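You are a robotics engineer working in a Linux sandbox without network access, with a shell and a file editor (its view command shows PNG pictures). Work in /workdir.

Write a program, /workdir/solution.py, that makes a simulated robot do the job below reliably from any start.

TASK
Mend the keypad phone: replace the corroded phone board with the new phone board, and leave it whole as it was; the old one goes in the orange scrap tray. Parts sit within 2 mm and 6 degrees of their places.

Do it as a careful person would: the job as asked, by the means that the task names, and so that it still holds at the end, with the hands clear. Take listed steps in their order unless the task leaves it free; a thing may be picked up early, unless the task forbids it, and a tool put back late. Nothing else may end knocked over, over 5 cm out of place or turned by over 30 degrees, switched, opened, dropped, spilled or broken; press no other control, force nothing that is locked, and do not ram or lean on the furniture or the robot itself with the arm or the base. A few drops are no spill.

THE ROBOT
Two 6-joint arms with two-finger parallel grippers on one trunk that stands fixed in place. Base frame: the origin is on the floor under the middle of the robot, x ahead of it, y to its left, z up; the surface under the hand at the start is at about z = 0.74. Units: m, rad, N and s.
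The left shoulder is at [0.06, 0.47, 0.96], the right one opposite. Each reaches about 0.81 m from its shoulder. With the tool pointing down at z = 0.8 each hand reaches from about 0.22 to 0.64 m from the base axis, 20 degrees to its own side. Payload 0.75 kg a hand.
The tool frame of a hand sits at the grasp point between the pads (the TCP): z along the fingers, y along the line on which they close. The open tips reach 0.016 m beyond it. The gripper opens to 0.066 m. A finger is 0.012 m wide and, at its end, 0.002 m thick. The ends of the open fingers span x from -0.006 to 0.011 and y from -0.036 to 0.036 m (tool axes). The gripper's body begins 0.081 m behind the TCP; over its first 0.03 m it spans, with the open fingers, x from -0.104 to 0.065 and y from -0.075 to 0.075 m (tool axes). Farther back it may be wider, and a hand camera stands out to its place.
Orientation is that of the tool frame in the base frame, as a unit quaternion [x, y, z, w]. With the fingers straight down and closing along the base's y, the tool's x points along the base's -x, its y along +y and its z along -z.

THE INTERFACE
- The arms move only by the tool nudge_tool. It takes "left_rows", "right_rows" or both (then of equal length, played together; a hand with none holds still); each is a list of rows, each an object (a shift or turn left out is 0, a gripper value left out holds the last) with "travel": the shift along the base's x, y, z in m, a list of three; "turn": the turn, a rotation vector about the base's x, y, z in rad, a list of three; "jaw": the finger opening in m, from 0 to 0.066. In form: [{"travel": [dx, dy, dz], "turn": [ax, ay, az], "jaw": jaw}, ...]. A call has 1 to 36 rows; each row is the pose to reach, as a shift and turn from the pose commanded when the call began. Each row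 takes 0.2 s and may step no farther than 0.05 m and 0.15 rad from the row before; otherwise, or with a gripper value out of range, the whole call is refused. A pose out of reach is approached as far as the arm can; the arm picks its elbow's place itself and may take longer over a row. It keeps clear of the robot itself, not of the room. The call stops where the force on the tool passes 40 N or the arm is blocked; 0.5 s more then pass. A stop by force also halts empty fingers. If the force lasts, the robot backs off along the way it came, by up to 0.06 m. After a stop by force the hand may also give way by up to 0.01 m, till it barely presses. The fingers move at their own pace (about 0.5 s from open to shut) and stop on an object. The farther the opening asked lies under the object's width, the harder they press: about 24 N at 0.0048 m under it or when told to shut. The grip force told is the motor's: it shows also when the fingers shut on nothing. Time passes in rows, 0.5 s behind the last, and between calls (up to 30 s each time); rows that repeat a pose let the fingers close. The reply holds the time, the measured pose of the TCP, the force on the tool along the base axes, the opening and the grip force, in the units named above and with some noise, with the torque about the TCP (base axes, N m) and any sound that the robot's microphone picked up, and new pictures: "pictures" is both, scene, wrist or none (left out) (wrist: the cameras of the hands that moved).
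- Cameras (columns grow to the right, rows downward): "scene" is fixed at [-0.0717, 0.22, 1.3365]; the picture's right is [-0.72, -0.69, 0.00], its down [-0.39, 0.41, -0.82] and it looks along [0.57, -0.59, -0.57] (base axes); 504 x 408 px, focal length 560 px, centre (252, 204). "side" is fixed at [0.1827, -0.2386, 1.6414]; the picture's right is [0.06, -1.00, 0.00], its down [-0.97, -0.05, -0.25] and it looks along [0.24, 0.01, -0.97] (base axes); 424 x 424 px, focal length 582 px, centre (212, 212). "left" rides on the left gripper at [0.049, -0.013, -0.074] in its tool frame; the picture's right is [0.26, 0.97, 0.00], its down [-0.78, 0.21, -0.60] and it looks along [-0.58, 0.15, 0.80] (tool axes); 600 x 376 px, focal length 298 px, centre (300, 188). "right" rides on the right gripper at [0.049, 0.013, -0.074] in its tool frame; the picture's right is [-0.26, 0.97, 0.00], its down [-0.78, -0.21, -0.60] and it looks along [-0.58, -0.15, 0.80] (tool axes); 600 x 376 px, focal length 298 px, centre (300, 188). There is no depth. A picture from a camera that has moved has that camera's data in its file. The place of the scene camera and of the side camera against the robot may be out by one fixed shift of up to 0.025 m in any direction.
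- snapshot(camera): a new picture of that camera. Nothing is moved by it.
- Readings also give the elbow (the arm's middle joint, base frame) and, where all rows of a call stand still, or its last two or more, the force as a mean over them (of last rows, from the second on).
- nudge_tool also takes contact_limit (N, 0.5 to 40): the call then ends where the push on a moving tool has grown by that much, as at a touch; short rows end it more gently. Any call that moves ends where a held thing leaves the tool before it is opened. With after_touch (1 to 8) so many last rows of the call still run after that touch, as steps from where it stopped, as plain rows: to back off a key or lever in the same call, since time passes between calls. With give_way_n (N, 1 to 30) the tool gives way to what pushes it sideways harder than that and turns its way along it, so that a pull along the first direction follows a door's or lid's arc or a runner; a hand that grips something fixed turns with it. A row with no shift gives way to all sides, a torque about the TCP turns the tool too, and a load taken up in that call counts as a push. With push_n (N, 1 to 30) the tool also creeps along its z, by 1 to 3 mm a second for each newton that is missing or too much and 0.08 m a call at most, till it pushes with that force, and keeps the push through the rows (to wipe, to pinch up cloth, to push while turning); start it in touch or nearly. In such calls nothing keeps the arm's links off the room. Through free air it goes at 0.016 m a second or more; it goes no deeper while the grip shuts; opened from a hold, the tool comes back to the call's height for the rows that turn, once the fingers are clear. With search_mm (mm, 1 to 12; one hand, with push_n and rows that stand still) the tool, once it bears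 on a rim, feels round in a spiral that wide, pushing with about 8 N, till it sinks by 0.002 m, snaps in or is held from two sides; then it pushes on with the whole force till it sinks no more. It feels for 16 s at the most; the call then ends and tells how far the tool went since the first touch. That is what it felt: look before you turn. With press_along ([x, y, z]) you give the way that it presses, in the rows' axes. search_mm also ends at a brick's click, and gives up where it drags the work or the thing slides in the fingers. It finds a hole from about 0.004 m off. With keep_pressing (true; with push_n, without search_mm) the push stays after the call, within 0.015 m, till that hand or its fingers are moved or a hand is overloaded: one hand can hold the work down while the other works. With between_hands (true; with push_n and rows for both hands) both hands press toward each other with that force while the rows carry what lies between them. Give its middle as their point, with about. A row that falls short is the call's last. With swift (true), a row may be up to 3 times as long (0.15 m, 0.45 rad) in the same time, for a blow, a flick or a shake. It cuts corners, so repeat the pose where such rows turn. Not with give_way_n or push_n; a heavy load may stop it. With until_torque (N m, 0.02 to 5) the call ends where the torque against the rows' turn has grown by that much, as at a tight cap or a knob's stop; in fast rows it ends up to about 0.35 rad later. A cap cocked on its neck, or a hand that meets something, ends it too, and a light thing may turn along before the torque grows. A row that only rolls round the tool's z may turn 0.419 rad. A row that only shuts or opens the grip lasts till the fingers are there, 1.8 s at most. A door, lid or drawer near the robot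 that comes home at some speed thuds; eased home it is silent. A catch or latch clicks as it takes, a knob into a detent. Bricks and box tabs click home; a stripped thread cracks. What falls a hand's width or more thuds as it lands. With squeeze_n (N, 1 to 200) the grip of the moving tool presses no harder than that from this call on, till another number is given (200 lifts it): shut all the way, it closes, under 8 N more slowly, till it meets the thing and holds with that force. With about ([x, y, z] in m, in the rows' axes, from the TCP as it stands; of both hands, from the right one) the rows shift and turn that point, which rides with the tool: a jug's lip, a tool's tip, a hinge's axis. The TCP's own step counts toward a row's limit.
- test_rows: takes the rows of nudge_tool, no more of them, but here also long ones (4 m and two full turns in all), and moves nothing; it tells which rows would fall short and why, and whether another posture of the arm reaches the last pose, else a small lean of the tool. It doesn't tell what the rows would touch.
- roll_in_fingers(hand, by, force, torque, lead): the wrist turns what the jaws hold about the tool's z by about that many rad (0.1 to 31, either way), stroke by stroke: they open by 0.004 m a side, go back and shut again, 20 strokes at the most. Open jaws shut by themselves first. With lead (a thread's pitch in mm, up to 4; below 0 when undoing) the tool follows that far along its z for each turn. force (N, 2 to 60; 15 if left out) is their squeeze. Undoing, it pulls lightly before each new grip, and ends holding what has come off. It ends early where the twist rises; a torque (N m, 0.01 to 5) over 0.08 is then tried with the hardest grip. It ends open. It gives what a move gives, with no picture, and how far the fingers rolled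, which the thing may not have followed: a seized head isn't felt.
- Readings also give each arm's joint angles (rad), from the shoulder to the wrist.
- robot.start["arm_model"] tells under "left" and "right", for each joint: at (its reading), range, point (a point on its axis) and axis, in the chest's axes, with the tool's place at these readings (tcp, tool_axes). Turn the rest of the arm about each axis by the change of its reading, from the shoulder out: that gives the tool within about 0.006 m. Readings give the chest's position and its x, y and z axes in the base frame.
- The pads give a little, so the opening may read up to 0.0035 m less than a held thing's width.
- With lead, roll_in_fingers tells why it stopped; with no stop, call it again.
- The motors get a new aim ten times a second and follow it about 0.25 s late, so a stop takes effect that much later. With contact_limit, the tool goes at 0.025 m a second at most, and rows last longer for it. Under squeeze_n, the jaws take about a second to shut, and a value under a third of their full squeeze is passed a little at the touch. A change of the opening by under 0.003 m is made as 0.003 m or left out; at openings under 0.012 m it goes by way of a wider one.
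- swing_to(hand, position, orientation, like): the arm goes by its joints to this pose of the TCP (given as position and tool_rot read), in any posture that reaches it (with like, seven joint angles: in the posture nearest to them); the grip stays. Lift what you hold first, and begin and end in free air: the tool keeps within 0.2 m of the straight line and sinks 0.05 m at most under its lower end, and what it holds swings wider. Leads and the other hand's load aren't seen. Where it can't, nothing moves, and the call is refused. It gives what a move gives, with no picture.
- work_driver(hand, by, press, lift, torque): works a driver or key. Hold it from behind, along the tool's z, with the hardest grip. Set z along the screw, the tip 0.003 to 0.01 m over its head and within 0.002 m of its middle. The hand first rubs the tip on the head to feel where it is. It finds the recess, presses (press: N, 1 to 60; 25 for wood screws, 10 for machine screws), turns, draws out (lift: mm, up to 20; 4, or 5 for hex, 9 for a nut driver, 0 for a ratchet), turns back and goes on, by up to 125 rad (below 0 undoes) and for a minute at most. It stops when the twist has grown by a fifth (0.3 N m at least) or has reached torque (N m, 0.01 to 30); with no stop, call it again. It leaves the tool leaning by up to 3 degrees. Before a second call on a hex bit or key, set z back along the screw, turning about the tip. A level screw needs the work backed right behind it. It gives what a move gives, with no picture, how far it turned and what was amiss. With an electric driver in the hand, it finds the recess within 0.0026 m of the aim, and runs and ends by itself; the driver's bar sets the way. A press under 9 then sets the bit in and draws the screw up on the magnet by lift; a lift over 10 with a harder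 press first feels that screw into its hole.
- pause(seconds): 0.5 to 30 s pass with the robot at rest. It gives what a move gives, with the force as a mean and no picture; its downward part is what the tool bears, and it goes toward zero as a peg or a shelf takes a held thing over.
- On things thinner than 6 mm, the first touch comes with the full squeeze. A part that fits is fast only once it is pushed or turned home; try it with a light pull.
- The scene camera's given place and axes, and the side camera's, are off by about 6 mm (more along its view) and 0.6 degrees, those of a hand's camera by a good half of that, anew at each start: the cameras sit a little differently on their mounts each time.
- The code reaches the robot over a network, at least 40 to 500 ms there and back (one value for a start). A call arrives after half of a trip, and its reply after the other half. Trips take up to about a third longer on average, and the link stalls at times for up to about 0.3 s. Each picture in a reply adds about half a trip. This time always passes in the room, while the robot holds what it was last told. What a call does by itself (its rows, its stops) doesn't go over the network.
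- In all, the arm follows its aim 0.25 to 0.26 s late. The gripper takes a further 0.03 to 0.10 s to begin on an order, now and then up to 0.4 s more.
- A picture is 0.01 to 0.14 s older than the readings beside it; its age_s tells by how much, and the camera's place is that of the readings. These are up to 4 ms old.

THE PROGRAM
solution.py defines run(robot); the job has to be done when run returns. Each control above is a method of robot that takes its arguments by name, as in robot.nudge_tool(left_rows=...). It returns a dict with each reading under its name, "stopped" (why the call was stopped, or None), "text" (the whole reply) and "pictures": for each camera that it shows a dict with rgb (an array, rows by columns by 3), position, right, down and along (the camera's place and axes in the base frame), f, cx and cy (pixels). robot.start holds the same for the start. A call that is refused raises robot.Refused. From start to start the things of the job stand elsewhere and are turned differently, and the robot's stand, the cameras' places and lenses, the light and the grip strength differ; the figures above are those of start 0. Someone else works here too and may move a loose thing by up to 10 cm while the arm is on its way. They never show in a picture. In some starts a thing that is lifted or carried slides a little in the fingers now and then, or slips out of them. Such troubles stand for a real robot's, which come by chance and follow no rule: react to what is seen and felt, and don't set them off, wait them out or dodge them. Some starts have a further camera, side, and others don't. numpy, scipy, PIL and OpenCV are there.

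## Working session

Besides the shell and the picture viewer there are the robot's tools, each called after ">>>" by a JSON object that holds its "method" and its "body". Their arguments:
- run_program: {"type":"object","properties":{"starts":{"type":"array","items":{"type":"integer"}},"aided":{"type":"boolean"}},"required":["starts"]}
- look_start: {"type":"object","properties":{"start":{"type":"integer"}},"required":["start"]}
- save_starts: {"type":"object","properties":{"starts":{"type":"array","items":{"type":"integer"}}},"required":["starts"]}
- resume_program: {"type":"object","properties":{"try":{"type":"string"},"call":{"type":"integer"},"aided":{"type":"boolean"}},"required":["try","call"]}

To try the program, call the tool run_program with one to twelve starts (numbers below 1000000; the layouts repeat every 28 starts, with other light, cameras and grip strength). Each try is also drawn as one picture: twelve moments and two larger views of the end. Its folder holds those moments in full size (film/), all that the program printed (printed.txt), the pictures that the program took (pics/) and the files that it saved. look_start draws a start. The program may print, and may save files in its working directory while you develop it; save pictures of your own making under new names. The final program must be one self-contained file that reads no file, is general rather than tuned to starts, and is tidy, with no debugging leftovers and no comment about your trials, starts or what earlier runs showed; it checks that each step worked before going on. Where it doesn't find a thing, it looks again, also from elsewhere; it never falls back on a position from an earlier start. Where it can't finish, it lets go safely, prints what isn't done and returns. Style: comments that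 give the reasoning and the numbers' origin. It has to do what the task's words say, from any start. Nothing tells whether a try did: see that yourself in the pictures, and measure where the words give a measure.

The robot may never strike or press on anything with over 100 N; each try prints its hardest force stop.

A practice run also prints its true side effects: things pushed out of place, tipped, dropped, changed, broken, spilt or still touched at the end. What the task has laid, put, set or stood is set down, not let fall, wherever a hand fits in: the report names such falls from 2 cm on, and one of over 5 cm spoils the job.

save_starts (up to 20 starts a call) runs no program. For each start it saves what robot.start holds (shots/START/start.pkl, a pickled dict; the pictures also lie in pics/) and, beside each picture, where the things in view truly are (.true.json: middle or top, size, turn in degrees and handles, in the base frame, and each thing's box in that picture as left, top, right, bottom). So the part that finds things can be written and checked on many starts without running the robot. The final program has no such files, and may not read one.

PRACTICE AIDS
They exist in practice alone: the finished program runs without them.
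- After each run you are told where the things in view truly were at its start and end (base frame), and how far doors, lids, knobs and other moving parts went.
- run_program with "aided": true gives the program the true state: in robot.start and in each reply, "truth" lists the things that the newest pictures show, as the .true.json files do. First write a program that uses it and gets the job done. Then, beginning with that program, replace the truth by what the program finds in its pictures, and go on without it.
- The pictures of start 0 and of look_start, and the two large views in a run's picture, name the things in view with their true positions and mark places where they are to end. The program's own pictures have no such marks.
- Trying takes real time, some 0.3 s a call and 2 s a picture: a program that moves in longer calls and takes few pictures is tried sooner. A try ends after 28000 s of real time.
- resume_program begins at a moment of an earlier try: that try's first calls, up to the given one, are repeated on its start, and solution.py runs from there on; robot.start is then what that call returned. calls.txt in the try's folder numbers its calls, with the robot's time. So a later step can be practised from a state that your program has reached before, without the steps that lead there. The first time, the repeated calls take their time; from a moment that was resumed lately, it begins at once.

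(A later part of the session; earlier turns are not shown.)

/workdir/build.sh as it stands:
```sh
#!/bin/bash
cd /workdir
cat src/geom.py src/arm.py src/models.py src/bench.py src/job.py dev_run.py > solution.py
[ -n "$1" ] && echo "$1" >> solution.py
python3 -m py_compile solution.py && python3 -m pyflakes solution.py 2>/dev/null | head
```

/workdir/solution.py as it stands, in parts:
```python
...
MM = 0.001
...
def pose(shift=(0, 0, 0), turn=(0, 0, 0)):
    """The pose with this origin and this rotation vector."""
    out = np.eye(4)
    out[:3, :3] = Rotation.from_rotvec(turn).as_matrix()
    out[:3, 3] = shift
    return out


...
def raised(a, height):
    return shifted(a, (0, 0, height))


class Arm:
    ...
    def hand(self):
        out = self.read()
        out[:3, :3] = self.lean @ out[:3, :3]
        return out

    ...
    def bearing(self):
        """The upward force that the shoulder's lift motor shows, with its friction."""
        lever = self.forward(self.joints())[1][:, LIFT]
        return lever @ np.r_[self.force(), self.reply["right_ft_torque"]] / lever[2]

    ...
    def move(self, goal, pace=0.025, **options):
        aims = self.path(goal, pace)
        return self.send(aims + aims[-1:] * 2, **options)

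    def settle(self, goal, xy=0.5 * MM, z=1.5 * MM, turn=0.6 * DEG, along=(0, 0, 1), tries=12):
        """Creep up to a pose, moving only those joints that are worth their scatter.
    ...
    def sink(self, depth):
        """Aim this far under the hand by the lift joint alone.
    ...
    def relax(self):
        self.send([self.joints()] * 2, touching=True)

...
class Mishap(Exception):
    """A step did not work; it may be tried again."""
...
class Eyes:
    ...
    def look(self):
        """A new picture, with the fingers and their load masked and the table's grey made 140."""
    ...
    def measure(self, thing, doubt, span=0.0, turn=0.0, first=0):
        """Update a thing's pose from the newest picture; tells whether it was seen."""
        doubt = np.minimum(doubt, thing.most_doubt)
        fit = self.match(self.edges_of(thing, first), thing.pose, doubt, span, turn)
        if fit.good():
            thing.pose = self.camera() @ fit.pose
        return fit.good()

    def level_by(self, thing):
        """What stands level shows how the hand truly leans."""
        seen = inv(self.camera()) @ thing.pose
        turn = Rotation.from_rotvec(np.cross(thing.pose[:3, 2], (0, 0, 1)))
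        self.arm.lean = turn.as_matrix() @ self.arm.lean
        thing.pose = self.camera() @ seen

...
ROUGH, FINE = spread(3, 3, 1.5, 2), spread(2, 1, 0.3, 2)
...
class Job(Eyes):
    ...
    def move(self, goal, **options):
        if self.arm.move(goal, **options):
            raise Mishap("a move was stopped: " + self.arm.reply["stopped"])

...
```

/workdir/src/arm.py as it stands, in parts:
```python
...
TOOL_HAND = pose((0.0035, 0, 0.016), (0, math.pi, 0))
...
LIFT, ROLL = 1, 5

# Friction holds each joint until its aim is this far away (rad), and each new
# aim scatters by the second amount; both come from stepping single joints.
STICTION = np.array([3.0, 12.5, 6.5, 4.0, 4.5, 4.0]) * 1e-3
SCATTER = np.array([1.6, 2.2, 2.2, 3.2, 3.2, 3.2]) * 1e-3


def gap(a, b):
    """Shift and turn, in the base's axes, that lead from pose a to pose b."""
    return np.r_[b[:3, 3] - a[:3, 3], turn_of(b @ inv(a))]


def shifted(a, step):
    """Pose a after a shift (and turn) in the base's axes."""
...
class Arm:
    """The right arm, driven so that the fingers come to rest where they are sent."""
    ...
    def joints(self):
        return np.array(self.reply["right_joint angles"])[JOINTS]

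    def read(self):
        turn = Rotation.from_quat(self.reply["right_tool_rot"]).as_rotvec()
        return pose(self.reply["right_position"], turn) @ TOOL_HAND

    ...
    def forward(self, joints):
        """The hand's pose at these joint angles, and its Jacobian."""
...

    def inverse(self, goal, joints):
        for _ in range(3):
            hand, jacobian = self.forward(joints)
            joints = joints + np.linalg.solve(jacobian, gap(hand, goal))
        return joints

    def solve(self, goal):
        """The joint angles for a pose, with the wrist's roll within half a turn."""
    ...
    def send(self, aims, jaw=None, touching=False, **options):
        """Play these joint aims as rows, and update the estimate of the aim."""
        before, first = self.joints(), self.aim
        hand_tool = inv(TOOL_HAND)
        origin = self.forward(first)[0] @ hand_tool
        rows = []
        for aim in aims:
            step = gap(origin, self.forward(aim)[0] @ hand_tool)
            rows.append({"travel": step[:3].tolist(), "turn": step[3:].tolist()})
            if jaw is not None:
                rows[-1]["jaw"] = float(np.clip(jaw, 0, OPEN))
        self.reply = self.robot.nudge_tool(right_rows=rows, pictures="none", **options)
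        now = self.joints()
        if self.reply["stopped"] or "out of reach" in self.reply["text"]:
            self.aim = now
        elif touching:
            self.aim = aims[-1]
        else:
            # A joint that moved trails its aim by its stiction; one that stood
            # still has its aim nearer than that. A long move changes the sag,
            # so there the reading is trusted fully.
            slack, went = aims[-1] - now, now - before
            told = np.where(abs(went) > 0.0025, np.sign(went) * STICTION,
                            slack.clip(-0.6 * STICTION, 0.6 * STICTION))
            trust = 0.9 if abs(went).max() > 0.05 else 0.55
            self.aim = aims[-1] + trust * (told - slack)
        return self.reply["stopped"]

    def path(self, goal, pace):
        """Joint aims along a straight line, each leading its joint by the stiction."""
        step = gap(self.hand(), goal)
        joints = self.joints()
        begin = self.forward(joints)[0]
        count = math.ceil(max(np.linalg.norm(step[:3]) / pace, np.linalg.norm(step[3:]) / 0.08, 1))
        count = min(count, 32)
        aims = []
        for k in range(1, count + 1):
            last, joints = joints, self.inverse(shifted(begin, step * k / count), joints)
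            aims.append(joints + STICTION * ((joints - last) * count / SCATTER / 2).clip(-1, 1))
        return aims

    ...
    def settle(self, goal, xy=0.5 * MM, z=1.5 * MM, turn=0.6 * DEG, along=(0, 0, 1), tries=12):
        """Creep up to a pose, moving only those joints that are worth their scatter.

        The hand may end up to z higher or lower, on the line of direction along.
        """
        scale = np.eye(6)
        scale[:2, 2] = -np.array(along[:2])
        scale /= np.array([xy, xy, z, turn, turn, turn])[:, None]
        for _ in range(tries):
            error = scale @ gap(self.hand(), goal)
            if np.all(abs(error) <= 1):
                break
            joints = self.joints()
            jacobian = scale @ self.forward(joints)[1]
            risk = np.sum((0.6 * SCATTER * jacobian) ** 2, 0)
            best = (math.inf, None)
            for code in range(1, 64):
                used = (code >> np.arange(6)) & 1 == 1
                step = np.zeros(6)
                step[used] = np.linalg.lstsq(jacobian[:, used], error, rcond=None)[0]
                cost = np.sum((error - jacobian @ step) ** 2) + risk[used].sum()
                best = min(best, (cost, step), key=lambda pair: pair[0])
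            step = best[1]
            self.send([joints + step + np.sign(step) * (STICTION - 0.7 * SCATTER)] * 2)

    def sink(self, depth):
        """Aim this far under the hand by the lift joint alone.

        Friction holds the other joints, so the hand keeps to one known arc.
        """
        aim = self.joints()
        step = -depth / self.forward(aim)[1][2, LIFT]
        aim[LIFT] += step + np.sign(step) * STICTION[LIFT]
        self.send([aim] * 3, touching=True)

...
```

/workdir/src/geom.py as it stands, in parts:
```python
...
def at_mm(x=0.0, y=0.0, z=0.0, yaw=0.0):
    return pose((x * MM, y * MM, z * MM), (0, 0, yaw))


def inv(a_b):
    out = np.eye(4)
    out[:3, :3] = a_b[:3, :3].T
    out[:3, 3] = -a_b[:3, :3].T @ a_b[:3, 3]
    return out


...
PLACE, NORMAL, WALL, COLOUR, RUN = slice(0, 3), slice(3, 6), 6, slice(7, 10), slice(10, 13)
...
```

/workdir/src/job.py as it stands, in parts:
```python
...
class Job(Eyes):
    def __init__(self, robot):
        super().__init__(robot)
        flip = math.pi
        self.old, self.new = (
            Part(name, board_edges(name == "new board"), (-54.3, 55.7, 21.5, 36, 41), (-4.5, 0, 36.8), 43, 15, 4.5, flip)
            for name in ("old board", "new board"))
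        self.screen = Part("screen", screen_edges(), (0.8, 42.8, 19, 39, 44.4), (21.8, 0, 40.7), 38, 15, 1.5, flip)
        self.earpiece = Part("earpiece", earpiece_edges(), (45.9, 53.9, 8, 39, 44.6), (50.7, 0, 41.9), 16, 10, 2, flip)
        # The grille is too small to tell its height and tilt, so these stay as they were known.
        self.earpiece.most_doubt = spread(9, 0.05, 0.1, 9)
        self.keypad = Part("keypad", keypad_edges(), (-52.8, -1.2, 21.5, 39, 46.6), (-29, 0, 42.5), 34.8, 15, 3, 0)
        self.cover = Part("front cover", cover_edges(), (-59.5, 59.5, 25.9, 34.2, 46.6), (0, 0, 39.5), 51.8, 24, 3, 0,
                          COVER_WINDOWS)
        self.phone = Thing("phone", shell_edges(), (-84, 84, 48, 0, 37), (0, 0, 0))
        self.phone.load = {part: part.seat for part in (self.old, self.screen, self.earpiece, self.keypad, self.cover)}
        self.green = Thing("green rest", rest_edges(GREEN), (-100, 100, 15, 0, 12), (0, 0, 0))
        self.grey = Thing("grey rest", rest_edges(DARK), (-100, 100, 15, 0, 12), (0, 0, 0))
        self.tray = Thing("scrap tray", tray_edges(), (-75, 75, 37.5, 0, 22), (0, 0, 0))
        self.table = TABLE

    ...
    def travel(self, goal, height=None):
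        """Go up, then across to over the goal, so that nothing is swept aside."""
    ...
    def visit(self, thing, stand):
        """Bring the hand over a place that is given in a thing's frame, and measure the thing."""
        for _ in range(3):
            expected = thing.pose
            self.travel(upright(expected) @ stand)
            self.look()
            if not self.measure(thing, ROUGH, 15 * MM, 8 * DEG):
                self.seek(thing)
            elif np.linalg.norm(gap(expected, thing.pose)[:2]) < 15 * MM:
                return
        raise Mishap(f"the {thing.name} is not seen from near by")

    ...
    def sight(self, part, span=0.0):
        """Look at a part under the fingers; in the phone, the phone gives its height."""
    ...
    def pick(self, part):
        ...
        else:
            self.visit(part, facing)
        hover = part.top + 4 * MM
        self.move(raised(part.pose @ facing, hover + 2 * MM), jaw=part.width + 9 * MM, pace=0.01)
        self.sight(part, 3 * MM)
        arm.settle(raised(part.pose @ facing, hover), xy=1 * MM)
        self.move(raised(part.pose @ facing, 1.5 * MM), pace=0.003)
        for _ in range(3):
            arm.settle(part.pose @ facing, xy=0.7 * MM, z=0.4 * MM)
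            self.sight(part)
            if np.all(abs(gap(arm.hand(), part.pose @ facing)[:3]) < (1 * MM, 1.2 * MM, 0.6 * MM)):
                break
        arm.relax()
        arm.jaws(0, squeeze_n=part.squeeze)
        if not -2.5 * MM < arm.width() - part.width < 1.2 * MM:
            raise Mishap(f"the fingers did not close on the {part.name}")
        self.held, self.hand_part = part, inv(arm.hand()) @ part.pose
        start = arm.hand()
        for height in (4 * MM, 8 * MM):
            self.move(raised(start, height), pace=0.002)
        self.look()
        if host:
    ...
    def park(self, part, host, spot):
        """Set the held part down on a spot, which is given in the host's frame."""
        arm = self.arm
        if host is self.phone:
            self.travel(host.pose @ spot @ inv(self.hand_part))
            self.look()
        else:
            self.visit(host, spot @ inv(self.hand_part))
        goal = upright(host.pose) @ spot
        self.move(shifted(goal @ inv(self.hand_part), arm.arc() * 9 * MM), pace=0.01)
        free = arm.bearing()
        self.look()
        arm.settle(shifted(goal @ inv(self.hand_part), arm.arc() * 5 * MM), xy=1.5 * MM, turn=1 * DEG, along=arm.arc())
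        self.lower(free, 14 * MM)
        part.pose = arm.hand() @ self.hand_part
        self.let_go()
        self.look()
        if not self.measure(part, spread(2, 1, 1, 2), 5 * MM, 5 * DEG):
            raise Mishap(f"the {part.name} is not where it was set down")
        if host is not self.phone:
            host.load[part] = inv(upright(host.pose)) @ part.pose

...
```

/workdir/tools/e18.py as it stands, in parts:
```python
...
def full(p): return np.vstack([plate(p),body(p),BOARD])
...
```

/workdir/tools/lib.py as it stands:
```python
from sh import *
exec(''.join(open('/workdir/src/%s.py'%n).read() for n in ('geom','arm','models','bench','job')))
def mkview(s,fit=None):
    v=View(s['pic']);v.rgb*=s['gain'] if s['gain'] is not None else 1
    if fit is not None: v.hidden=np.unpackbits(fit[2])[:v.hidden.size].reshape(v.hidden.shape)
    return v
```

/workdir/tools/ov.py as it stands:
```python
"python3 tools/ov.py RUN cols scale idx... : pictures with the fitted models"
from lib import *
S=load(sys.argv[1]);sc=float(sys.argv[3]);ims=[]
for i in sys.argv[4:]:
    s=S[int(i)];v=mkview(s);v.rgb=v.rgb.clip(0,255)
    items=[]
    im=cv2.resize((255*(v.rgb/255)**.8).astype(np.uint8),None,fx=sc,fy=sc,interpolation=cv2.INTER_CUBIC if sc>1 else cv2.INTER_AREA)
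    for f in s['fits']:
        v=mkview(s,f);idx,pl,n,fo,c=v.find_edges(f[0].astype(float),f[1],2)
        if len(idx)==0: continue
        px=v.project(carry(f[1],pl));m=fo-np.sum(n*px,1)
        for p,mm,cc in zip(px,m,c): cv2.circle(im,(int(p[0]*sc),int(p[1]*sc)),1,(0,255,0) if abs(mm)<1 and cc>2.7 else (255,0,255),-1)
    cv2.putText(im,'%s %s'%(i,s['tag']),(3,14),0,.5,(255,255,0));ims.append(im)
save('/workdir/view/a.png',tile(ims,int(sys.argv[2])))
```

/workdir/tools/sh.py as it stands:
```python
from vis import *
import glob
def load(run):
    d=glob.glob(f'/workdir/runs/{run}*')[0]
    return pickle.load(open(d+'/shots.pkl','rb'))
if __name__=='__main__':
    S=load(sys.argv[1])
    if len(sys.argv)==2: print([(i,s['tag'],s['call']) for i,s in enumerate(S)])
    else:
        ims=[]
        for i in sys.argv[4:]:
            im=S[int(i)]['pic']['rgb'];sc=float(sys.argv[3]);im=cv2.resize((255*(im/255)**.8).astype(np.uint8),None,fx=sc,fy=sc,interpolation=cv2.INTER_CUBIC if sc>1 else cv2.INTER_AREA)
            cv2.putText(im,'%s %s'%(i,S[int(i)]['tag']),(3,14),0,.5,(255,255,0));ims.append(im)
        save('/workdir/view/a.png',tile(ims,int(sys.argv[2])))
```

```bash
cd /workdir && cat > tools/e25.py <<'EOF'
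from lib import *
def series(run):
    class R: start=pickle.load(open(f'runs/{run}/start.pkl','rb'))
    a=Arm(R);L=pickle.load(open(f'runs/{run}/log.pkl','rb'))
    C=a.read()@inv(TOOL_HAND);prev=a.joints();out=[];Rt=np.eye(3)
    for n,k,r in L:
        if n!='nudge_tool': continue
        a.reply=r;q=a.joints()
        if k.get('right_rows'):
            assert not r['stopped']
            row=k['right_rows'][-1];C=shifted(C,np.r_[row['travel'],row['turn']]);Rt=Rotation.from_rotvec(row['turn']).as_matrix()@Rt
            qc=a.inverse(C@TOOL_HAND,a.inverse(C@TOOL_HAND,q));H,Jc=a.forward(q)
            # effect of an unknown offset of the first command
            B=np.eye(6);B[3:,3:]=Rt;lever=H[:3,:3]@np.array([0,0,-.016]);
            B[:3,3:]=np.cross(Rt.T,lever).T
            out.append((qc-q,q-prev,q,Jc[2],np.linalg.solve(Jc,B),H[0,0]<0,H))
        prev=q
    return [np.array(x) for x in zip(*out)]
for st in (1,2,5,6):
    d,went,q,Jz,B,flip,H=series('014_start%d'%st)
    rows=[];y=[];jj=[]
    for i in range(len(d)):
        for j in range(6):
            if abs(went[i,j])<0.012 or abs(went[i,5])>1: continue
            r=np.zeros(6+6*4+4);r[:6]=B[i,j];s=np.sign(went[i,j]);l=-Jz[i,j]-(0.45 if j==1 else .25) if j in(1,2) else 0
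            r[6+4*j:10+4*j]=[1,l,s,s*l]
            if j==4: r[30]=np.cos(q[i,5])
            if j==3: r[31]=np.sin(q[i,5])
            if j==1: r[32]=-Jz[i,2]-.25
            rows.append(r);y.append(d[i,j]);jj.append(j)
    A=np.array(rows);y=np.array(y);jj=np.array(jj)
    lam=np.r_[np.full(6,.3),np.full(len(A[0])-6,.005)]
    x=np.linalg.solve(A.T@A+np.diag(lam**2),A.T@y)
    print(st,'offset',x[:6]*1e3,'cos6,sin6,l3',x[30:33]*1e3)
    for j in range(6): print('   J',j+1,(jj==j).sum(),'sag,slope,band,slope',(x[6+4*j:10+4*j]*1e3).round(1),'rms %.1f'%(np.std((y-A@x)[jj==j])*1e3))
EOF
python3 tools/e25.py
```

```text
1 offset [-2.16 -1.13 -2.58 -6.5  12.95  5.  ] cos6,sin6,l3 [-0.88 -0.75 84.53]
   J 1 67 sag,slope,band,slope [0.2 0.  1.9 0. ] rms 2.7
   J 2 74 sag,slope,band,slope [-13.1 -67.3  12.6  17.3] rms 5.8
   J 3 80 sag,slope,band,slope [ -8.8 -38.    7.6  11.5] rms 4.8
   J 4 50 sag,slope,band,slope [-0.1  0.   2.8  0. ] rms 2.4
   J 5 79 sag,slope,band,slope [-3.1  0.   2.8  0. ] rms 4.0
   J 6 81 sag,slope,band,slope [4.3 0.  3.8 0. ] rms 3.9
2 offset [-1.84 -1.03 -8.99 -6.65 11.85 -3.16] cos6,sin6,l3 [  1.92   1.31 -81.96]
   J 1 64 sag,slope,band,slope [0.5 0.  0.9 0. ] rms 2.8
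   J 2 75 sag,slope,band,slope [-22.1  11.   13.2  42.9] rms 5.5
   J 3 81 sag,slope,band,slope [-17.  -90.    6.8  47.1] rms 4.3
   J 4 53 sag,slope,band,slope [-0.6  0.   2.   0. ] rms 2.7
   J 5 81 sag,slope,band,slope [16.6  0.   3.5  0. ] rms 3.9
   J 6 75 sag,slope,band,slope [-2.2  0.   2.3  0. ] rms 4.4
5 offset [-1.19  0.51 -8.2  -4.75 19.84  0.49] cos6,sin6,l3 [ -1.33  -2.74 -34.49]
   J 1 66 sag,slope,band,slope [-2.7  0.   2.3  0. ] rms 1.9
   J 2 82 sag,slope,band,slope [-21.5 -19.5  11.8  21.2] rms 2.9
   J 3 78 sag,slope,band,slope [-11.5 -51.6   6.3  -9.8] rms 4.0
   J 4 56 sag,slope,band,slope [0.3 0.  2.2 0. ] rms 2.4
   J 5 83 sag,slope,band,slope [9.6 0.  2.8 0. ] rms 3.3
   J 6 82 sag,slope,band,slope [-2.6  0.   3.3  0. ] rms 3.6
6 offset [ 0.42 -0.4  -5.31 -3.2  13.92 -3.46] cos6,sin6,l3 [ 1.29 -1.34 -9.12]
   J 1 68 sag,slope,band,slope [1.  0.  1.9 0. ] rms 2.2
   J 2 83 sag,slope,band,slope [-23.1 -38.   11.7  25.7] rms 5.1
   J 3 74 sag,slope,band,slope [ -3.  -20.7   5.6 -52.6] rms 4.5
   J 4 55 sag,slope,band,slope [-0.6  0.   2.5  0. ] rms 2.5
   J 5 78 sag,slope,band,slope [1.3 0.  1.8 0. ] rms 4.1
   J 6 80 sag,slope,band,slope [-1.1  0.   2.3  0. ] rms 3.4
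```

```bash
cd /workdir && python3 - <<'EOF'
s=open('src/arm.py').read()
a=s.index('# Friction holds each joint');b=s.index('def gap(')
s=s[:a]+'''# Friction holds each joint until its aim is this far away (rad), and each new
# aim scatters by the second amount; both come from stepping single joints.
STICTION = np.array([2.6, 0, 0, 3.4, 4.0, 3.6]) * 1e-3
SCATTER = np.array([1.5, 2.3, 2.8, 2.6, 3.2, 3.1]) * 1e-3
# The friction and the sag of shoulder and elbow grow with the lever on which the
# hand's weight acts (rad per m); fitted to some hundred moves over the table.
LOADED_STICTION, SAG = 0.028, 0.04


'''+s[b:]
s=s.replace('''    def inverse(self, goal, joints):''','''    def stiction(self, joints):
        return STICTION + LOADED_STICTION * abs(self.forward(joints)[1][2])

    def command(self, aim):
        """The pose of the tool that has to be asked for so that it sags to this aim."""
        return self.forward(aim + SAG * self.forward(aim)[1][2])[0] @ inv(TOOL_HAND)

    def inverse(self, goal, joints):''')
s=s.replace('''        before, first = self.joints(), self.aim
        hand_tool = inv(TOOL_HAND)
        origin = self.forward(first)[0] @ hand_tool
''','''        before, origin = self.joints(), self.command(self.aim)
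''').replace("gap(origin, self.forward(aim)[0] @ hand_tool)","gap(origin, self.command(aim))")
s=s.replace('''            slack, went = aims[-1] - now, now - before
            told = np.where(abs(went) > 0.0025, np.sign(went) * STICTION,
                            slack.clip(-0.6 * STICTION, 0.6 * STICTION))''','''            slack, went, band = aims[-1] - now, now - before, self.stiction(now)
            told = np.where(abs(went) > 0.0025, np.sign(went) * band, slack.clip(-0.6 * band, 0.6 * band))''')
s=s.replace("aims.append(joints + STICTION * ((joints - last) * count / SCATTER / 2).clip(-1, 1))","""lead = ((joints - last) * count / SCATTER / 2).clip(-1, 1)
            aims.append(joints + lead * self.stiction(joints))""")
s=s.replace("(STICTION - 0.7 * SCATTER)","(self.stiction(joints) - 0.7 * SCATTER)").replace("STICTION[LIFT]","self.stiction(aim)[LIFT]")
open('src/arm.py','w').write(s)
s=open('src/job.py').read()
s=s.replace('''        else:
            self.visit(host, spot @ inv(self.hand_part))
''','''        elif host is self.tray:
            self.visit(host, at_mm(0, -65) @ spot @ inv(self.hand_part))
            self.travel(host.pose @ spot @ inv(self.hand_part))
        else:
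            self.visit(host, spot @ inv(self.hand_part))
''')
open('src/job.py','w').write(s)
EOF
./build.sh
```

```text
(no output)
```

>>> {"method": "resume_program", "body": {"try": "013_start0", "call": 136}}

```text
start 0: the program ran to its end; ended at 199 s after 15 calls; force stops 0; side effects: none; picture: runs/015_start0/film.png
truly, at the start (base frame, m): new phone board middle [0.441, -0.15, 0.755], turned -89.0 degrees; small phone screen middle [0.467, -0.245, 0.782], turned -90.0 degrees; black keypad middle [0.418, -0.245, 0.783], turned -90.0 degrees; red front cover middle [0.445, -0.245, 0.78], turned -90.0 degrees; scrap top [0.445, -0.05, 0.744], turned -90.0 degrees; woofer middle [0.315, 0.105, 0.756], turned -90.0 degrees; woofer middle [0.405, 0.105, 0.756], turned -90.0 degrees; orange scrap tray middle [0.445, -0.05, 0.751], turned -90.0 degrees; tweeter middle [0.49, 0.105, 0.752], turned -90.0 degrees; blue board rest middle [0.44, -0.15, 0.746], turned -89.0 degrees; grey front panel middle [0.405, 0.197, 0.748], turned -90.0 degrees; grey parts rest middle [0.43, -0.35, 0.746], turned -90.0 degrees; phone holder middle [0.445, -0.245, 0.762], turned -90.0 degrees; green parts rest middle [0.43, -0.425, 0.746], turned -90.0 degrees; phone leaflet middle [0.625, -0.274, 0.887], turned -88.0 degrees; brown speaker cabinet middle [0.405, 0.3, 0.771], turned -90.0 degrees
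truly, at the end (base frame, m): new phone board middle [0.441, -0.15, 0.755], turned -89.0 degrees; small phone screen middle [0.459, -0.35, 0.754], turned -90.0 degrees; earpiece middle [0.342, -0.291, 0.742], turned -90.0 degrees; black keypad middle [0.38, -0.351, 0.756], turned -90.0 degrees; red front cover middle [0.418, -0.425, 0.758], turned -91.0 degrees; corroded phone board middle [0.445, -0.246, 0.779], turned -90.0 degrees; scrap top [0.445, -0.05, 0.744], turned -90.0 degrees; phone holder middle [0.444, -0.246, 0.762], turned -90.0 degrees; blue board rest middle [0.44, -0.15, 0.746], turned -89.0 degrees; grey parts rest middle [0.43, -0.35, 0.746], turned -90.0 degrees; green parts rest middle [0.43, -0.425, 0.746], turned -90.0 degrees; phone leaflet middle [0.625, -0.274, 0.887], turned -88.0 degrees; orange scrap tray middle [0.445, -0.05, 0.751], turned -90.0 degrees; woofer middle [0.315, 0.105, 0.756], turned -90.0 degrees; brown speaker cabinet middle [0.405, 0.3, 0.771], turned -90.0 degrees; grey front panel middle [0.405, 0.197, 0.748], turned -90.0 degrees
FAILED Mishap('the old board is not between the fingers')
calls 151 pics 4
```

```bash
cd /workdir && cat runs/015_start0/out.txt | cut -c1-190 | sed 's/ sd \[.*//' | head -30; tail -8 runs/015_start0/calls.txt | cut -c1-300; python3 tools/ov.py 015_start0 2 1.5 0 1 2 3
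```

```text
restore /workdir/runs/013_start0/cp4.pkl 0.0
CHECKPOINT 4 call 137
STEP 4 old board
    move c138 move<travel<visit [0.0 0.0 43.1|0.0 0.0 0.0] err [1.0 1.0 0.4|0.2 -0.1 -0.1] b -1.8 w 46.2
    move c139 move<travel<visit [-25.6 101.6 -0.4|-0.3 1.0 -0.1] err [0.6 0.6 0.4|0.0 -0.2 0.5] b -0.4 w 46.2
  #0 c140 measure<visit<pick phone 239 0.86  d [0.1 1.1 -0.0|0.3 -0.7 -0.1] hand [-3.0 -0.3 70.3|-0.1 0.6 0.5]
    move c141 move<pick [-1.5 0.3 -23.3|0.1 -0.6 -0.5] err [0.5 0.9 1.0|-0.0 -0.2 -0.4] b 1.4 w 52.2
  #1 c142 measure<sight<pick phone 235 0.85  d [0.1 0.1 0.5|-0.2 0.1 -0.1] hand [-4.1 0.6 47.5|0.2 -0.3 -0.3]
  #1 c142 measure<sight<pick old board 120 0.84  d [0.0 -0.1 -0.0|-0.0 0.0 0.2] hand [0.4 0.7 10.7|0.2 -0.3 -0.6]
    settle 1 calls [0.4 0.8 2.5|0.2 -0.3 -0.6] -> [-0.0 0.9 1.4|0.2 -0.2 -0.1] b 1.8
    move c144 move<pick [0.0 -0.9 -8.1|-0.2 0.2 0.1] err [0.8 1.0 -1.1|0.2 -0.2 0.0] b 0.4 w 52.2
    settle 1 calls [0.8 1.0 0.4|0.2 -0.2 0.0] -> [-0.3 0.4 0.3|0.1 0.1 0.0] b 0.8
  #2 c146 measure<sight<pick phone 223 0.82  d [-0.1 0.3 -0.2|-0.0 -0.0 -0.0] hand [-4.7 -0.0 37.3|0.1 0.1 0.3]
  #2 c146 measure<sight<pick old board 122 0.85  d [0.0 0.0 -0.1|-0.0 0.0 0.0] hand [-0.2 0.1 0.6|0.2 0.1 0.0]
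    jaws c148 [-0.5 0.4 0.2|-0.1 0.1 0.1] w 42.3 g 13.5 b -0.3
    move c149 move<pick [0.0 0.0 4.0|0.0 0.0 0.0] err [-2.0 0.0 -2.6|-0.3 0.3 0.2] b -1.1 w 42.3
    move c150 move<pick [2.0 -0.0 6.6|0.3 -0.3 -0.2] err [-3.1 -0.3 -5.1|-0.1 0.8 -0.0] b -9.3 w 38.7
Traceback (most recent call last):
  File "solution.py", line 1123, in run
    J.bring(*step)
    ~~~~~~~^^^^^^^
  File "solution.py", line 1016, in bring
    self.pick(part)
    ~~~~~~~~~^^^^^^
  File "solution.py", line 915, in pick
    self.look()
    ~~~~~~~~~^^
  File "solution.py", line 713, in look
    self.check_hold()
    ~~~~~~~~~~~~~~~^^
144 190.5 s nudge_tool
145 191.6 s nudge_tool
146 191.8 s snapshot
147 193.0 s nudge_tool
148 195.3 s nudge_tool
149 197.0 s nudge_tool
150 198.9 s nudge_tool
151 199.1 s snapshot
```

View /workdir/view/a.png

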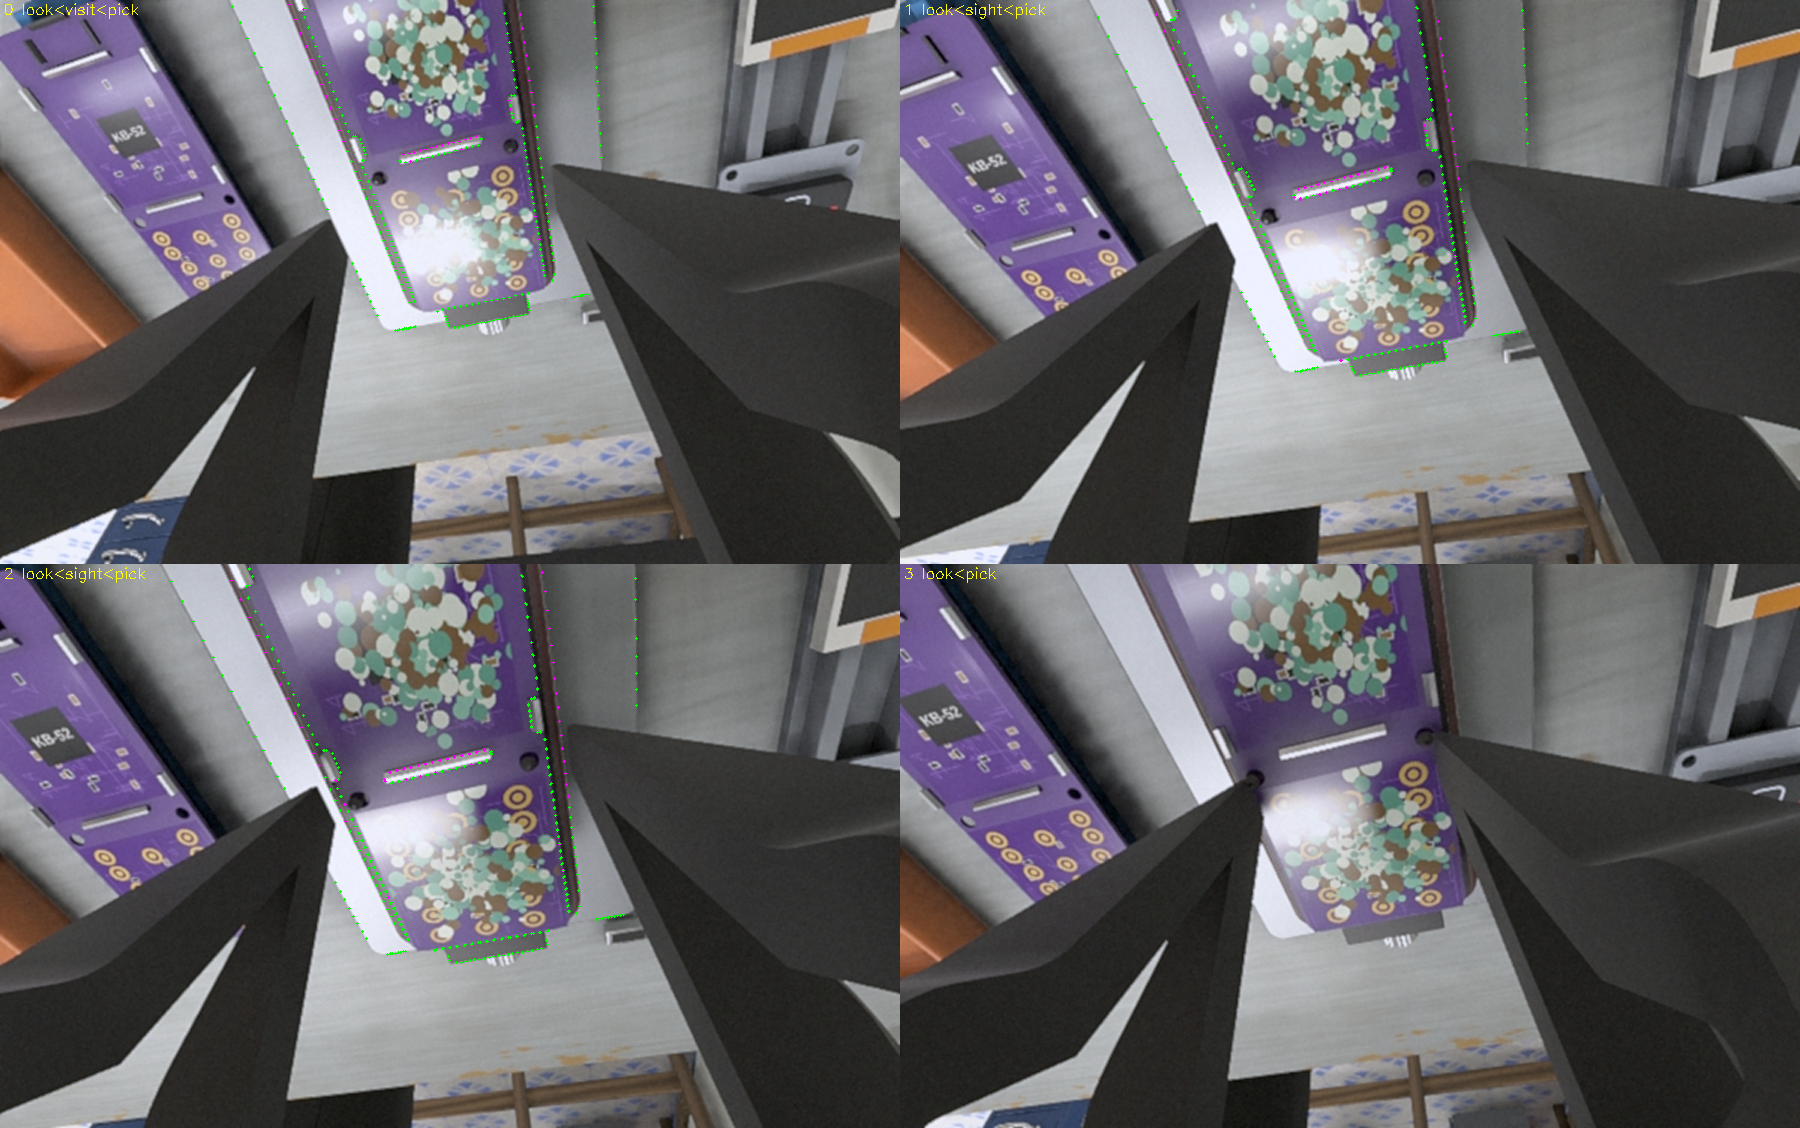

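```bash
cd /workdir && cat > dev_x6.py <<'EOF'
def probe(self,part,host,spot):
    a=self.arm;P=self.phone;F=at_mm(yaw=math.pi)
    self.visit(P,part.seat@F);self.level_by(P)
    for x,w in ((-4.5,51),(-4.5,45),(14,51),(14,45)):
        self.move(P.pose@at_mm(x,0,47)@F,jaw=w*MM,pace=.01);self.look();self.measure(P,FINE)
        a.settle(P.pose@at_mm(x+1,0.4,40)@F,xy=.3*MM,z=.5*MM)
        for k in range(7):
            a.sink(1.5*MM)
            if a.bearing()>2.5: break
        self.look();self.measure(P,FINE);a.relax();self.move(raised(a.hand(),.01),pace=.003)
    raise Mishap('done')
Job.bring=probe
EOF
./build.sh; cat dev_x6.py >> solution.py; python3 tools/sh.py 010_start0 2 1.5 18 19 21 22
```

```text
(no output)
```

>>> {"method": "resume_program", "body": {"try": "013_start0", "call": 136}}

```text
start 0: the program ran to its end; ended at 266 s after 76 calls; force stops 0; side effects: none; picture: runs/016_start0/film.png
truly, at the start (base frame, m): new phone board middle [0.441, -0.15, 0.755], turned -89.0 degrees; small phone screen middle [0.467, -0.245, 0.782], turned -90.0 degrees; black keypad middle [0.418, -0.245, 0.783], turned -90.0 degrees; red front cover middle [0.445, -0.245, 0.78], turned -90.0 degrees; scrap top [0.445, -0.05, 0.744], turned -90.0 degrees; woofer middle [0.315, 0.105, 0.756], turned -90.0 degrees; woofer middle [0.405, 0.105, 0.756], turned -90.0 degrees; orange scrap tray middle [0.445, -0.05, 0.751], turned -90.0 degrees; tweeter middle [0.49, 0.105, 0.752], turned -90.0 degrees; blue board rest middle [0.44, -0.15, 0.746], turned -89.0 degrees; grey front panel middle [0.405, 0.197, 0.748], turned -90.0 degrees; grey parts rest middle [0.43, -0.35, 0.746], turned -90.0 degrees; phone holder middle [0.445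, -0.245, 0.762], turned -90.0 degrees; green parts rest middle [0.43, -0.425, 0.746], turned -90.0 degrees; phone leaflet middle [0.625, -0.274, 0.887], turned -88.0 degrees; brown speaker cabinet middle [0.405, 0.3, 0.771], turned -90.0 degrees
truly, at the end (base frame, m): new phone board middle [0.441, -0.15, 0.755], turned -89.0 degrees; small phone screen middle [0.459, -0.35, 0.754], turned -90.0 degrees; earpiece middle [0.342, -0.291, 0.742], turned -90.0 degrees; black keypad middle [0.38, -0.351, 0.756], turned -90.0 degrees; red front cover middle [0.418, -0.425, 0.758], turned -91.0 degrees; corroded phone board middle [0.445, -0.246, 0.779], turned -90.0 degrees; scrap top [0.445, -0.05, 0.744], turned -90.0 degrees; phone holder middle [0.445, -0.245, 0.762], turned -90.0 degrees; blue board rest middle [0.44, -0.15, 0.746], turned -89.0 degrees; grey parts rest middle [0.43, -0.35, 0.746], turned -90.0 degrees; phone leaflet middle [0.625, -0.274, 0.887], turned -88.0 degrees; green parts rest middle [0.43, -0.425, 0.746], turned -90.0 degrees; orange scrap tray middle [0.445, -0.05, 0.751], turned -90.0 degrees; woofer middle [0.315, 0.105, 0.756], turned -90.0 degrees; brown speaker cabinet middle [0.405, 0.3, 0.771], turned -90.0 degrees; grey front panel middle [0.405, 0.197, 0.748], turned -90.0 degrees
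FAILED Mishap('done')
calls 212 pics 9
```

```bash
cd /workdir && cat runs/016_start0/out.txt | cut -c1-190 | sed 's/ sd \[.*//' | grep -v "move c" | head -50
```

```text
restore /workdir/runs/013_start0/cp4.pkl 0.0
CHECKPOINT 4 call 137
STEP 4 old board
  #0 c140 measure<visit<probe phone 244 0.89  d [0.2 0.9 0.2|0.1 -0.3 -0.1] hand [-4.3 0.1 70.2|0.1 0.2 0.1]
  #1 c142 measure<probe phone 231 0.83  d [0.1 0.2 0.3|-0.0 -0.0 0.0] hand [-4.4 -0.0 47.0|0.3 0.1 0.1]
    settle 5 calls [-0.9 -0.5 6.9|0.3 0.1 0.1] -> [-0.1 -0.2 0.0|0.1 0.1 0.1] b -1.4
    sink c148 1.5 [-0.1 0.2 -0.2|0.1 0.0 -0.0] b 0.2 [-0.94 -0.48  0.57]
    sink c149 1.5 [0.1 0.0 0.0|0.0 0.0 0.0] b 0.8 [-0.96 -0.49  1.08]
    sink c150 1.5 [0.0 0.0 -0.1|0.0 0.0 0.0] b 0.1 [-0.98 -0.81  0.43]
    sink c151 1.5 [-0.0 -0.0 -0.1|-0.0 0.1 -0.0] b 0.4 [-1.04 -0.58  0.72]
    sink c152 1.5 [-0.1 -0.0 -0.1|-0.1 -0.0 0.0] b -0.0 [-1.03 -0.52  0.38]
    sink c153 1.5 [-0.2 -0.1 -0.4|0.0 0.0 0.0] b 0.7 [-0.88 -0.04  1.16]
    sink c154 1.5 [0.0 -0.1 -0.1|0.0 0.0 0.0] b 0.2 [-0.66 -0.26  0.6 ]
  #2 c155 measure<probe phone 222 0.83  d [0.1 0.0 0.1|-0.1 0.0 0.0] hand [-4.0 0.1 38.9|0.2 0.2 0.0]
  #3 c159 measure<probe phone 218 0.82  d [0.1 -0.0 -0.1|0.1 -0.1 0.0] hand [-3.2 0.1 48.2|0.2 -0.3 -0.3]
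    settle 12 calls [0.3 -0.3 8.2|0.3 -0.3 -0.3] -> [-0.7 0.0 -0.2|0.1 0.3 0.0] b 0.1
    sink c172 1.5 [-0.8 0.1 -2.7|-0.1 0.2 0.0] b -0.1 [-1.65 -1.03  0.46]
    sink c173 1.5 [-0.1 -0.3 -1.0|-0.0 0.1 -0.0] b 0.2 [-1.01 -0.76  0.81]
    sink c174 1.5 [-0.2 0.1 -1.0|-0.1 0.1 0.0] b 1.9 [-2.17 -1.43  2.74]
    sink c175 1.5 [0.1 0.1 0.0|0.0 0.0 0.0] b 4.0 [-1.01 -0.64  4.45]
  #4 c176 measure<probe phone 212 0.89  d [-0.2 0.2 -0.3|-0.4 0.1 0.1] hand [-5.0 -0.0 35.4|0.3 0.7 -0.1]
  #5 c180 measure<probe phone 317 0.91  d [-0.2 -1.0 0.2|-0.0 0.1 -0.0] hand [14.1 1.0 47.0|-0.0 -0.0 -0.1]
    settle 7 calls [-1.0 0.6 7.0|-0.0 -0.0 -0.1] -> [0.2 0.0 -0.5|-0.2 -0.3 0.0] b -0.5
    sink c188 1.5 [-1.3 -0.7 -1.9|-0.1 0.5 -0.0] b 0.5 [-1.14 -0.53  0.84]
    sink c189 1.5 [-2.0 -1.1 -3.4|-0.4 0.6 -0.0] b 0.0 [-1.09 -0.64  0.4 ]
    sink c190 1.5 [-0.4 -0.2 -0.4|-0.1 0.1 -0.1] b 3.2 [-0.15  0.14  2.9 ]
  #6 c191 measure<probe phone 261 0.89  d [0.1 0.3 -0.3|0.0 0.1 0.1] hand [11.3 -1.7 34.0|-0.8 0.9 -0.2]
  #7 c195 measure<probe phone 300 0.89  d [0.4 -0.3 0.3|0.0 -0.1 -0.1] hand [14.3 0.1 46.6|0.2 0.3 -0.1]
    settle 12 calls [-0.6 -0.3 6.6|0.2 0.3 -0.1] -> [0.1 -0.2 0.7|0.0 0.1 -0.1] b -0.0
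    sink c208 1.5 [-0.9 -0.4 -3.3|-0.2 0.3 0.0] b 0.2 [-0.89 -0.59  0.77]
    sink c209 1.5 [-0.7 -0.5 -2.1|-0.1 0.2 -0.0] b 3.2 [-1.   -0.84  3.64]
  #8 c210 measure<probe phone 246 0.85  d [-0.2 -0.1 -0.3|-0.1 0.1 0.0] hand [13.7 -0.6 35.6|-0.2 0.6 -0.1]
Traceback (most recent call last):
  File "solution.py", line 1123, in run
    J.bring(*step)
    ~~~~~~~^^^^^^^
  File "solution.py", line 1141, in probe
    raise Mishap('done')
<run_path>.Mishap: done
```

View /workdir/view/a.png

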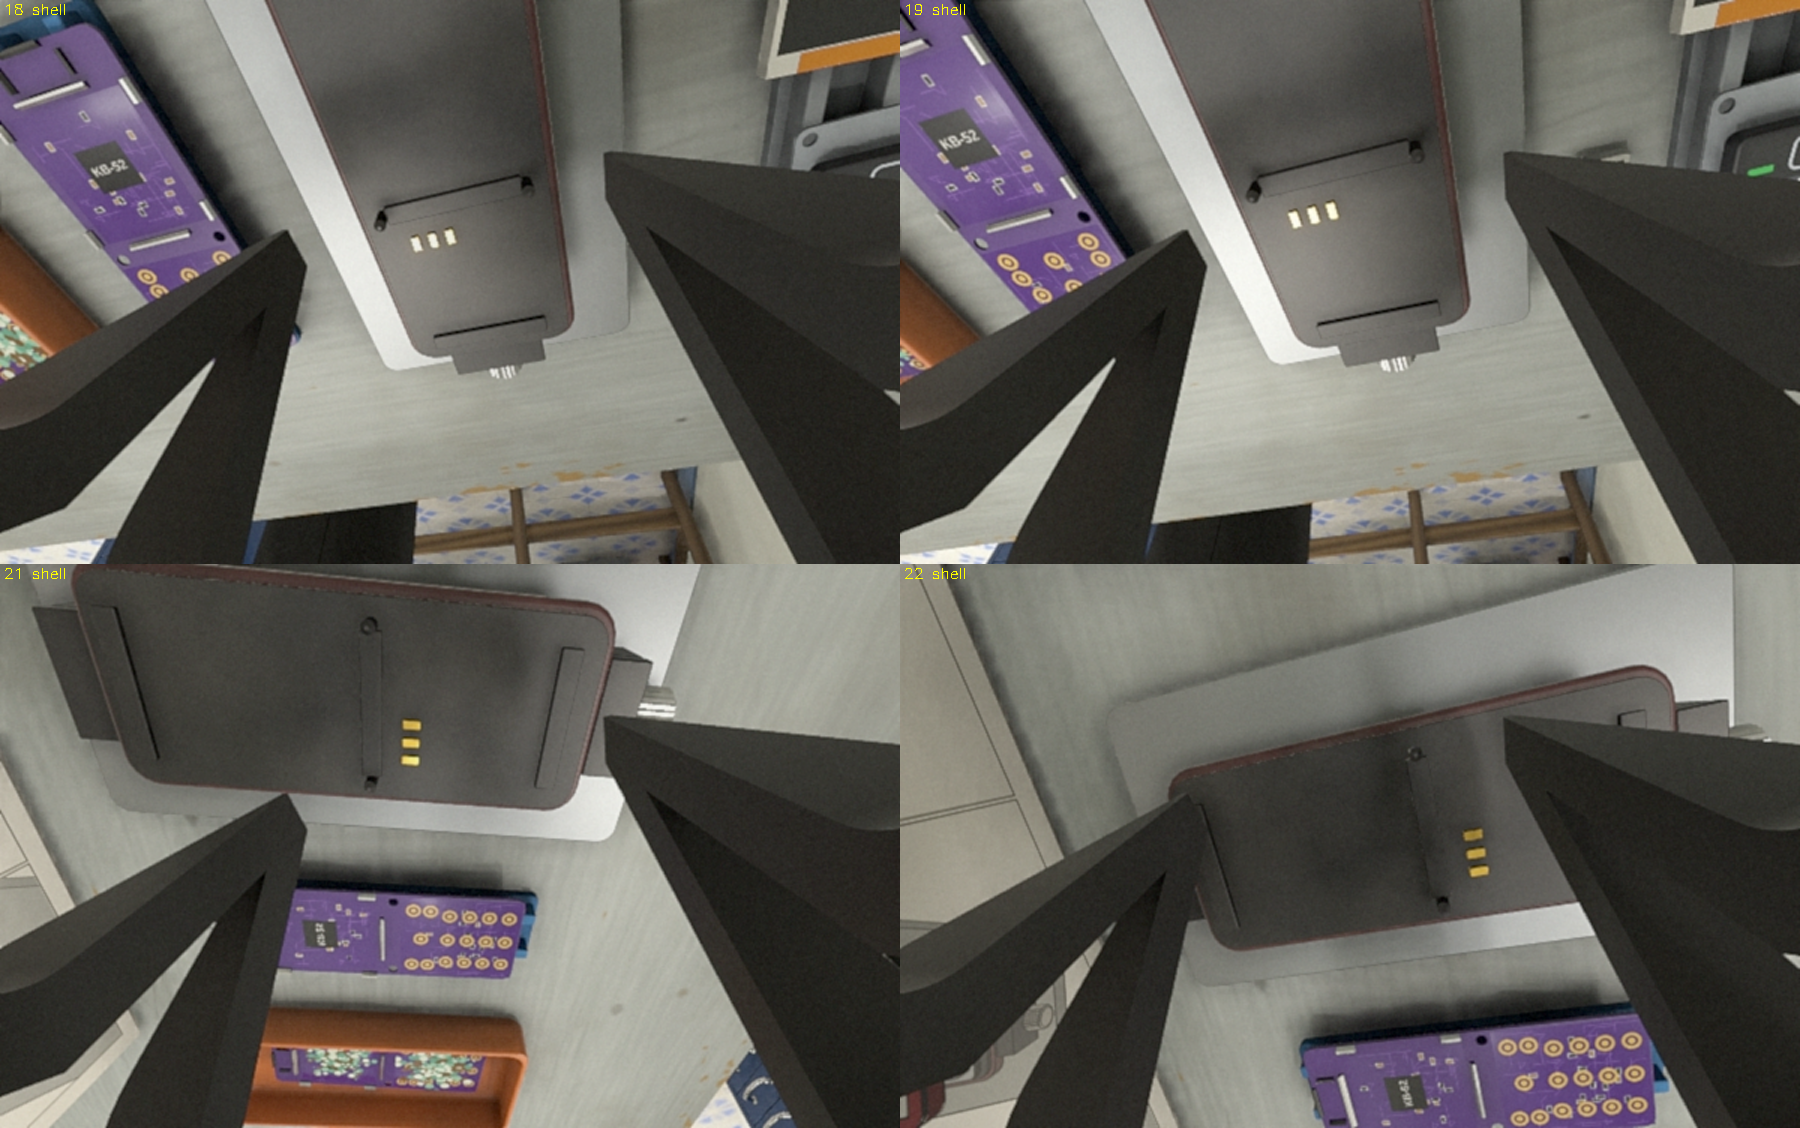

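```bash
cd /workdir && python3 - <<'EOF'
s=open('src/job.py').read()
s=s.replace("(-4.5, 0, 36.8)","(-4.5, 0, 36.3)").replace("(21.8, 0, 40.7)","(21.8, 0, 40.2)").replace("(-29, 0, 42.5)","(-29, 0, 42.2)").replace("(50.7, 0, 41.9)","(50.7, 0, 41.8)")
s=s.replace('''            arm.settle(part.pose @ facing, xy=0.7 * MM, z=0.4 * MM)
            self.sight(part)
            if np.all(abs(gap(arm.hand(), part.pose @ facing)[:3]) < (1 * MM, 1.2 * MM, 0.6 * MM)):
                break
        arm.relax()
''','''            arm.settle(part.pose @ facing, xy=0.8 * MM, z=0.35 * MM)
            arm.relax()
            self.sight(part)
            if np.all(abs(gap(arm.hand(), part.pose @ facing)[:3]) < (1.2 * MM, 1.2 * MM, 0.5 * MM)):
                break
''').replace("for _ in range(3):\n            arm.settle(part","for _ in range(5):\n            arm.settle(part")
open('src/job.py','w').write(s)
EOF
./build.sh
```

```text
(no output)
```

>>> {"method": "resume_program", "body": {"try": "013_start0", "call": 136}}

```text
start 0: the program ran to its end; ended at 253 s after 58 calls; force stops 0; side effects: kp board is still touched; picture: runs/017_start0/film.png
truly, at the start (base frame, m): new phone board middle [0.441, -0.15, 0.755], turned -89.0 degrees; small phone screen middle [0.467, -0.245, 0.782], turned -90.0 degrees; black keypad middle [0.418, -0.245, 0.783], turned -90.0 degrees; red front cover middle [0.445, -0.245, 0.78], turned -90.0 degrees; scrap top [0.445, -0.05, 0.744], turned -90.0 degrees; woofer middle [0.315, 0.105, 0.756], turned -90.0 degrees; woofer middle [0.405, 0.105, 0.756], turned -90.0 degrees; orange scrap tray middle [0.445, -0.05, 0.751], turned -90.0 degrees; tweeter middle [0.49, 0.105, 0.752], turned -90.0 degrees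; blue board rest middle [0.44, -0.15, 0.746], turned -89.0 degrees; grey front panel middle [0.405, 0.197, 0.748], turned -90.0 degrees; grey parts rest middle [0.43, -0.35, 0.746], turned -90.0 degrees; phone holder middle [0.445, -0.245, 0.762], turned -90.0 degrees; green parts rest middle [0.43, -0.425, 0.746], turned -90.0 degrees; phone leaflet middle [0.625, -0.274, 0.887], turned -88.0 degrees; brown speaker cabinet middle [0.405, 0.3, 0.771], turned -90.0 degrees
truly, at the end (base frame, m): new phone board middle [0.446, -0.197, 0.797], turned -90.0 degrees; small phone screen middle [0.459, -0.35, 0.754], turned -90.0 degrees; earpiece middle [0.342, -0.291, 0.742], turned -90.0 degrees; black keypad middle [0.38, -0.351, 0.756], turned -90.0 degrees; red front cover middle [0.418, -0.425, 0.758], turned -91.0 degrees; corroded phone board middle [0.442, -0.049, 0.747], turned -91.0 degrees; scrap top [0.445, -0.05, 0.744], turned -90.0 degrees; phone holder middle [0.445, -0.245, 0.762], turned -90.0 degrees; blue board rest middle [0.44, -0.15, 0.746], turned -89.0 degrees; orange scrap tray middle [0.445, -0.05, 0.751], turned -90.0 degrees; grey parts rest middle [0.43, -0.35, 0.746], turned -90.0 degrees; phone leaflet middle [0.625, -0.274, 0.887], turned -88.0 degrees; green parts rest middle [0.43, -0.425, 0.746], turned -90.0 degrees; woofer middle [0.315, 0.105, 0.756], turned -90.0 degrees; brown speaker cabinet middle [0.405, 0.3, 0.771], turned -90.0 degrees; grey front panel middle [0.405, 0.197, 0.748], turned -90.0 degrees
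FAILED Mishap('the phone is not found')
calls 194 pics 12
```

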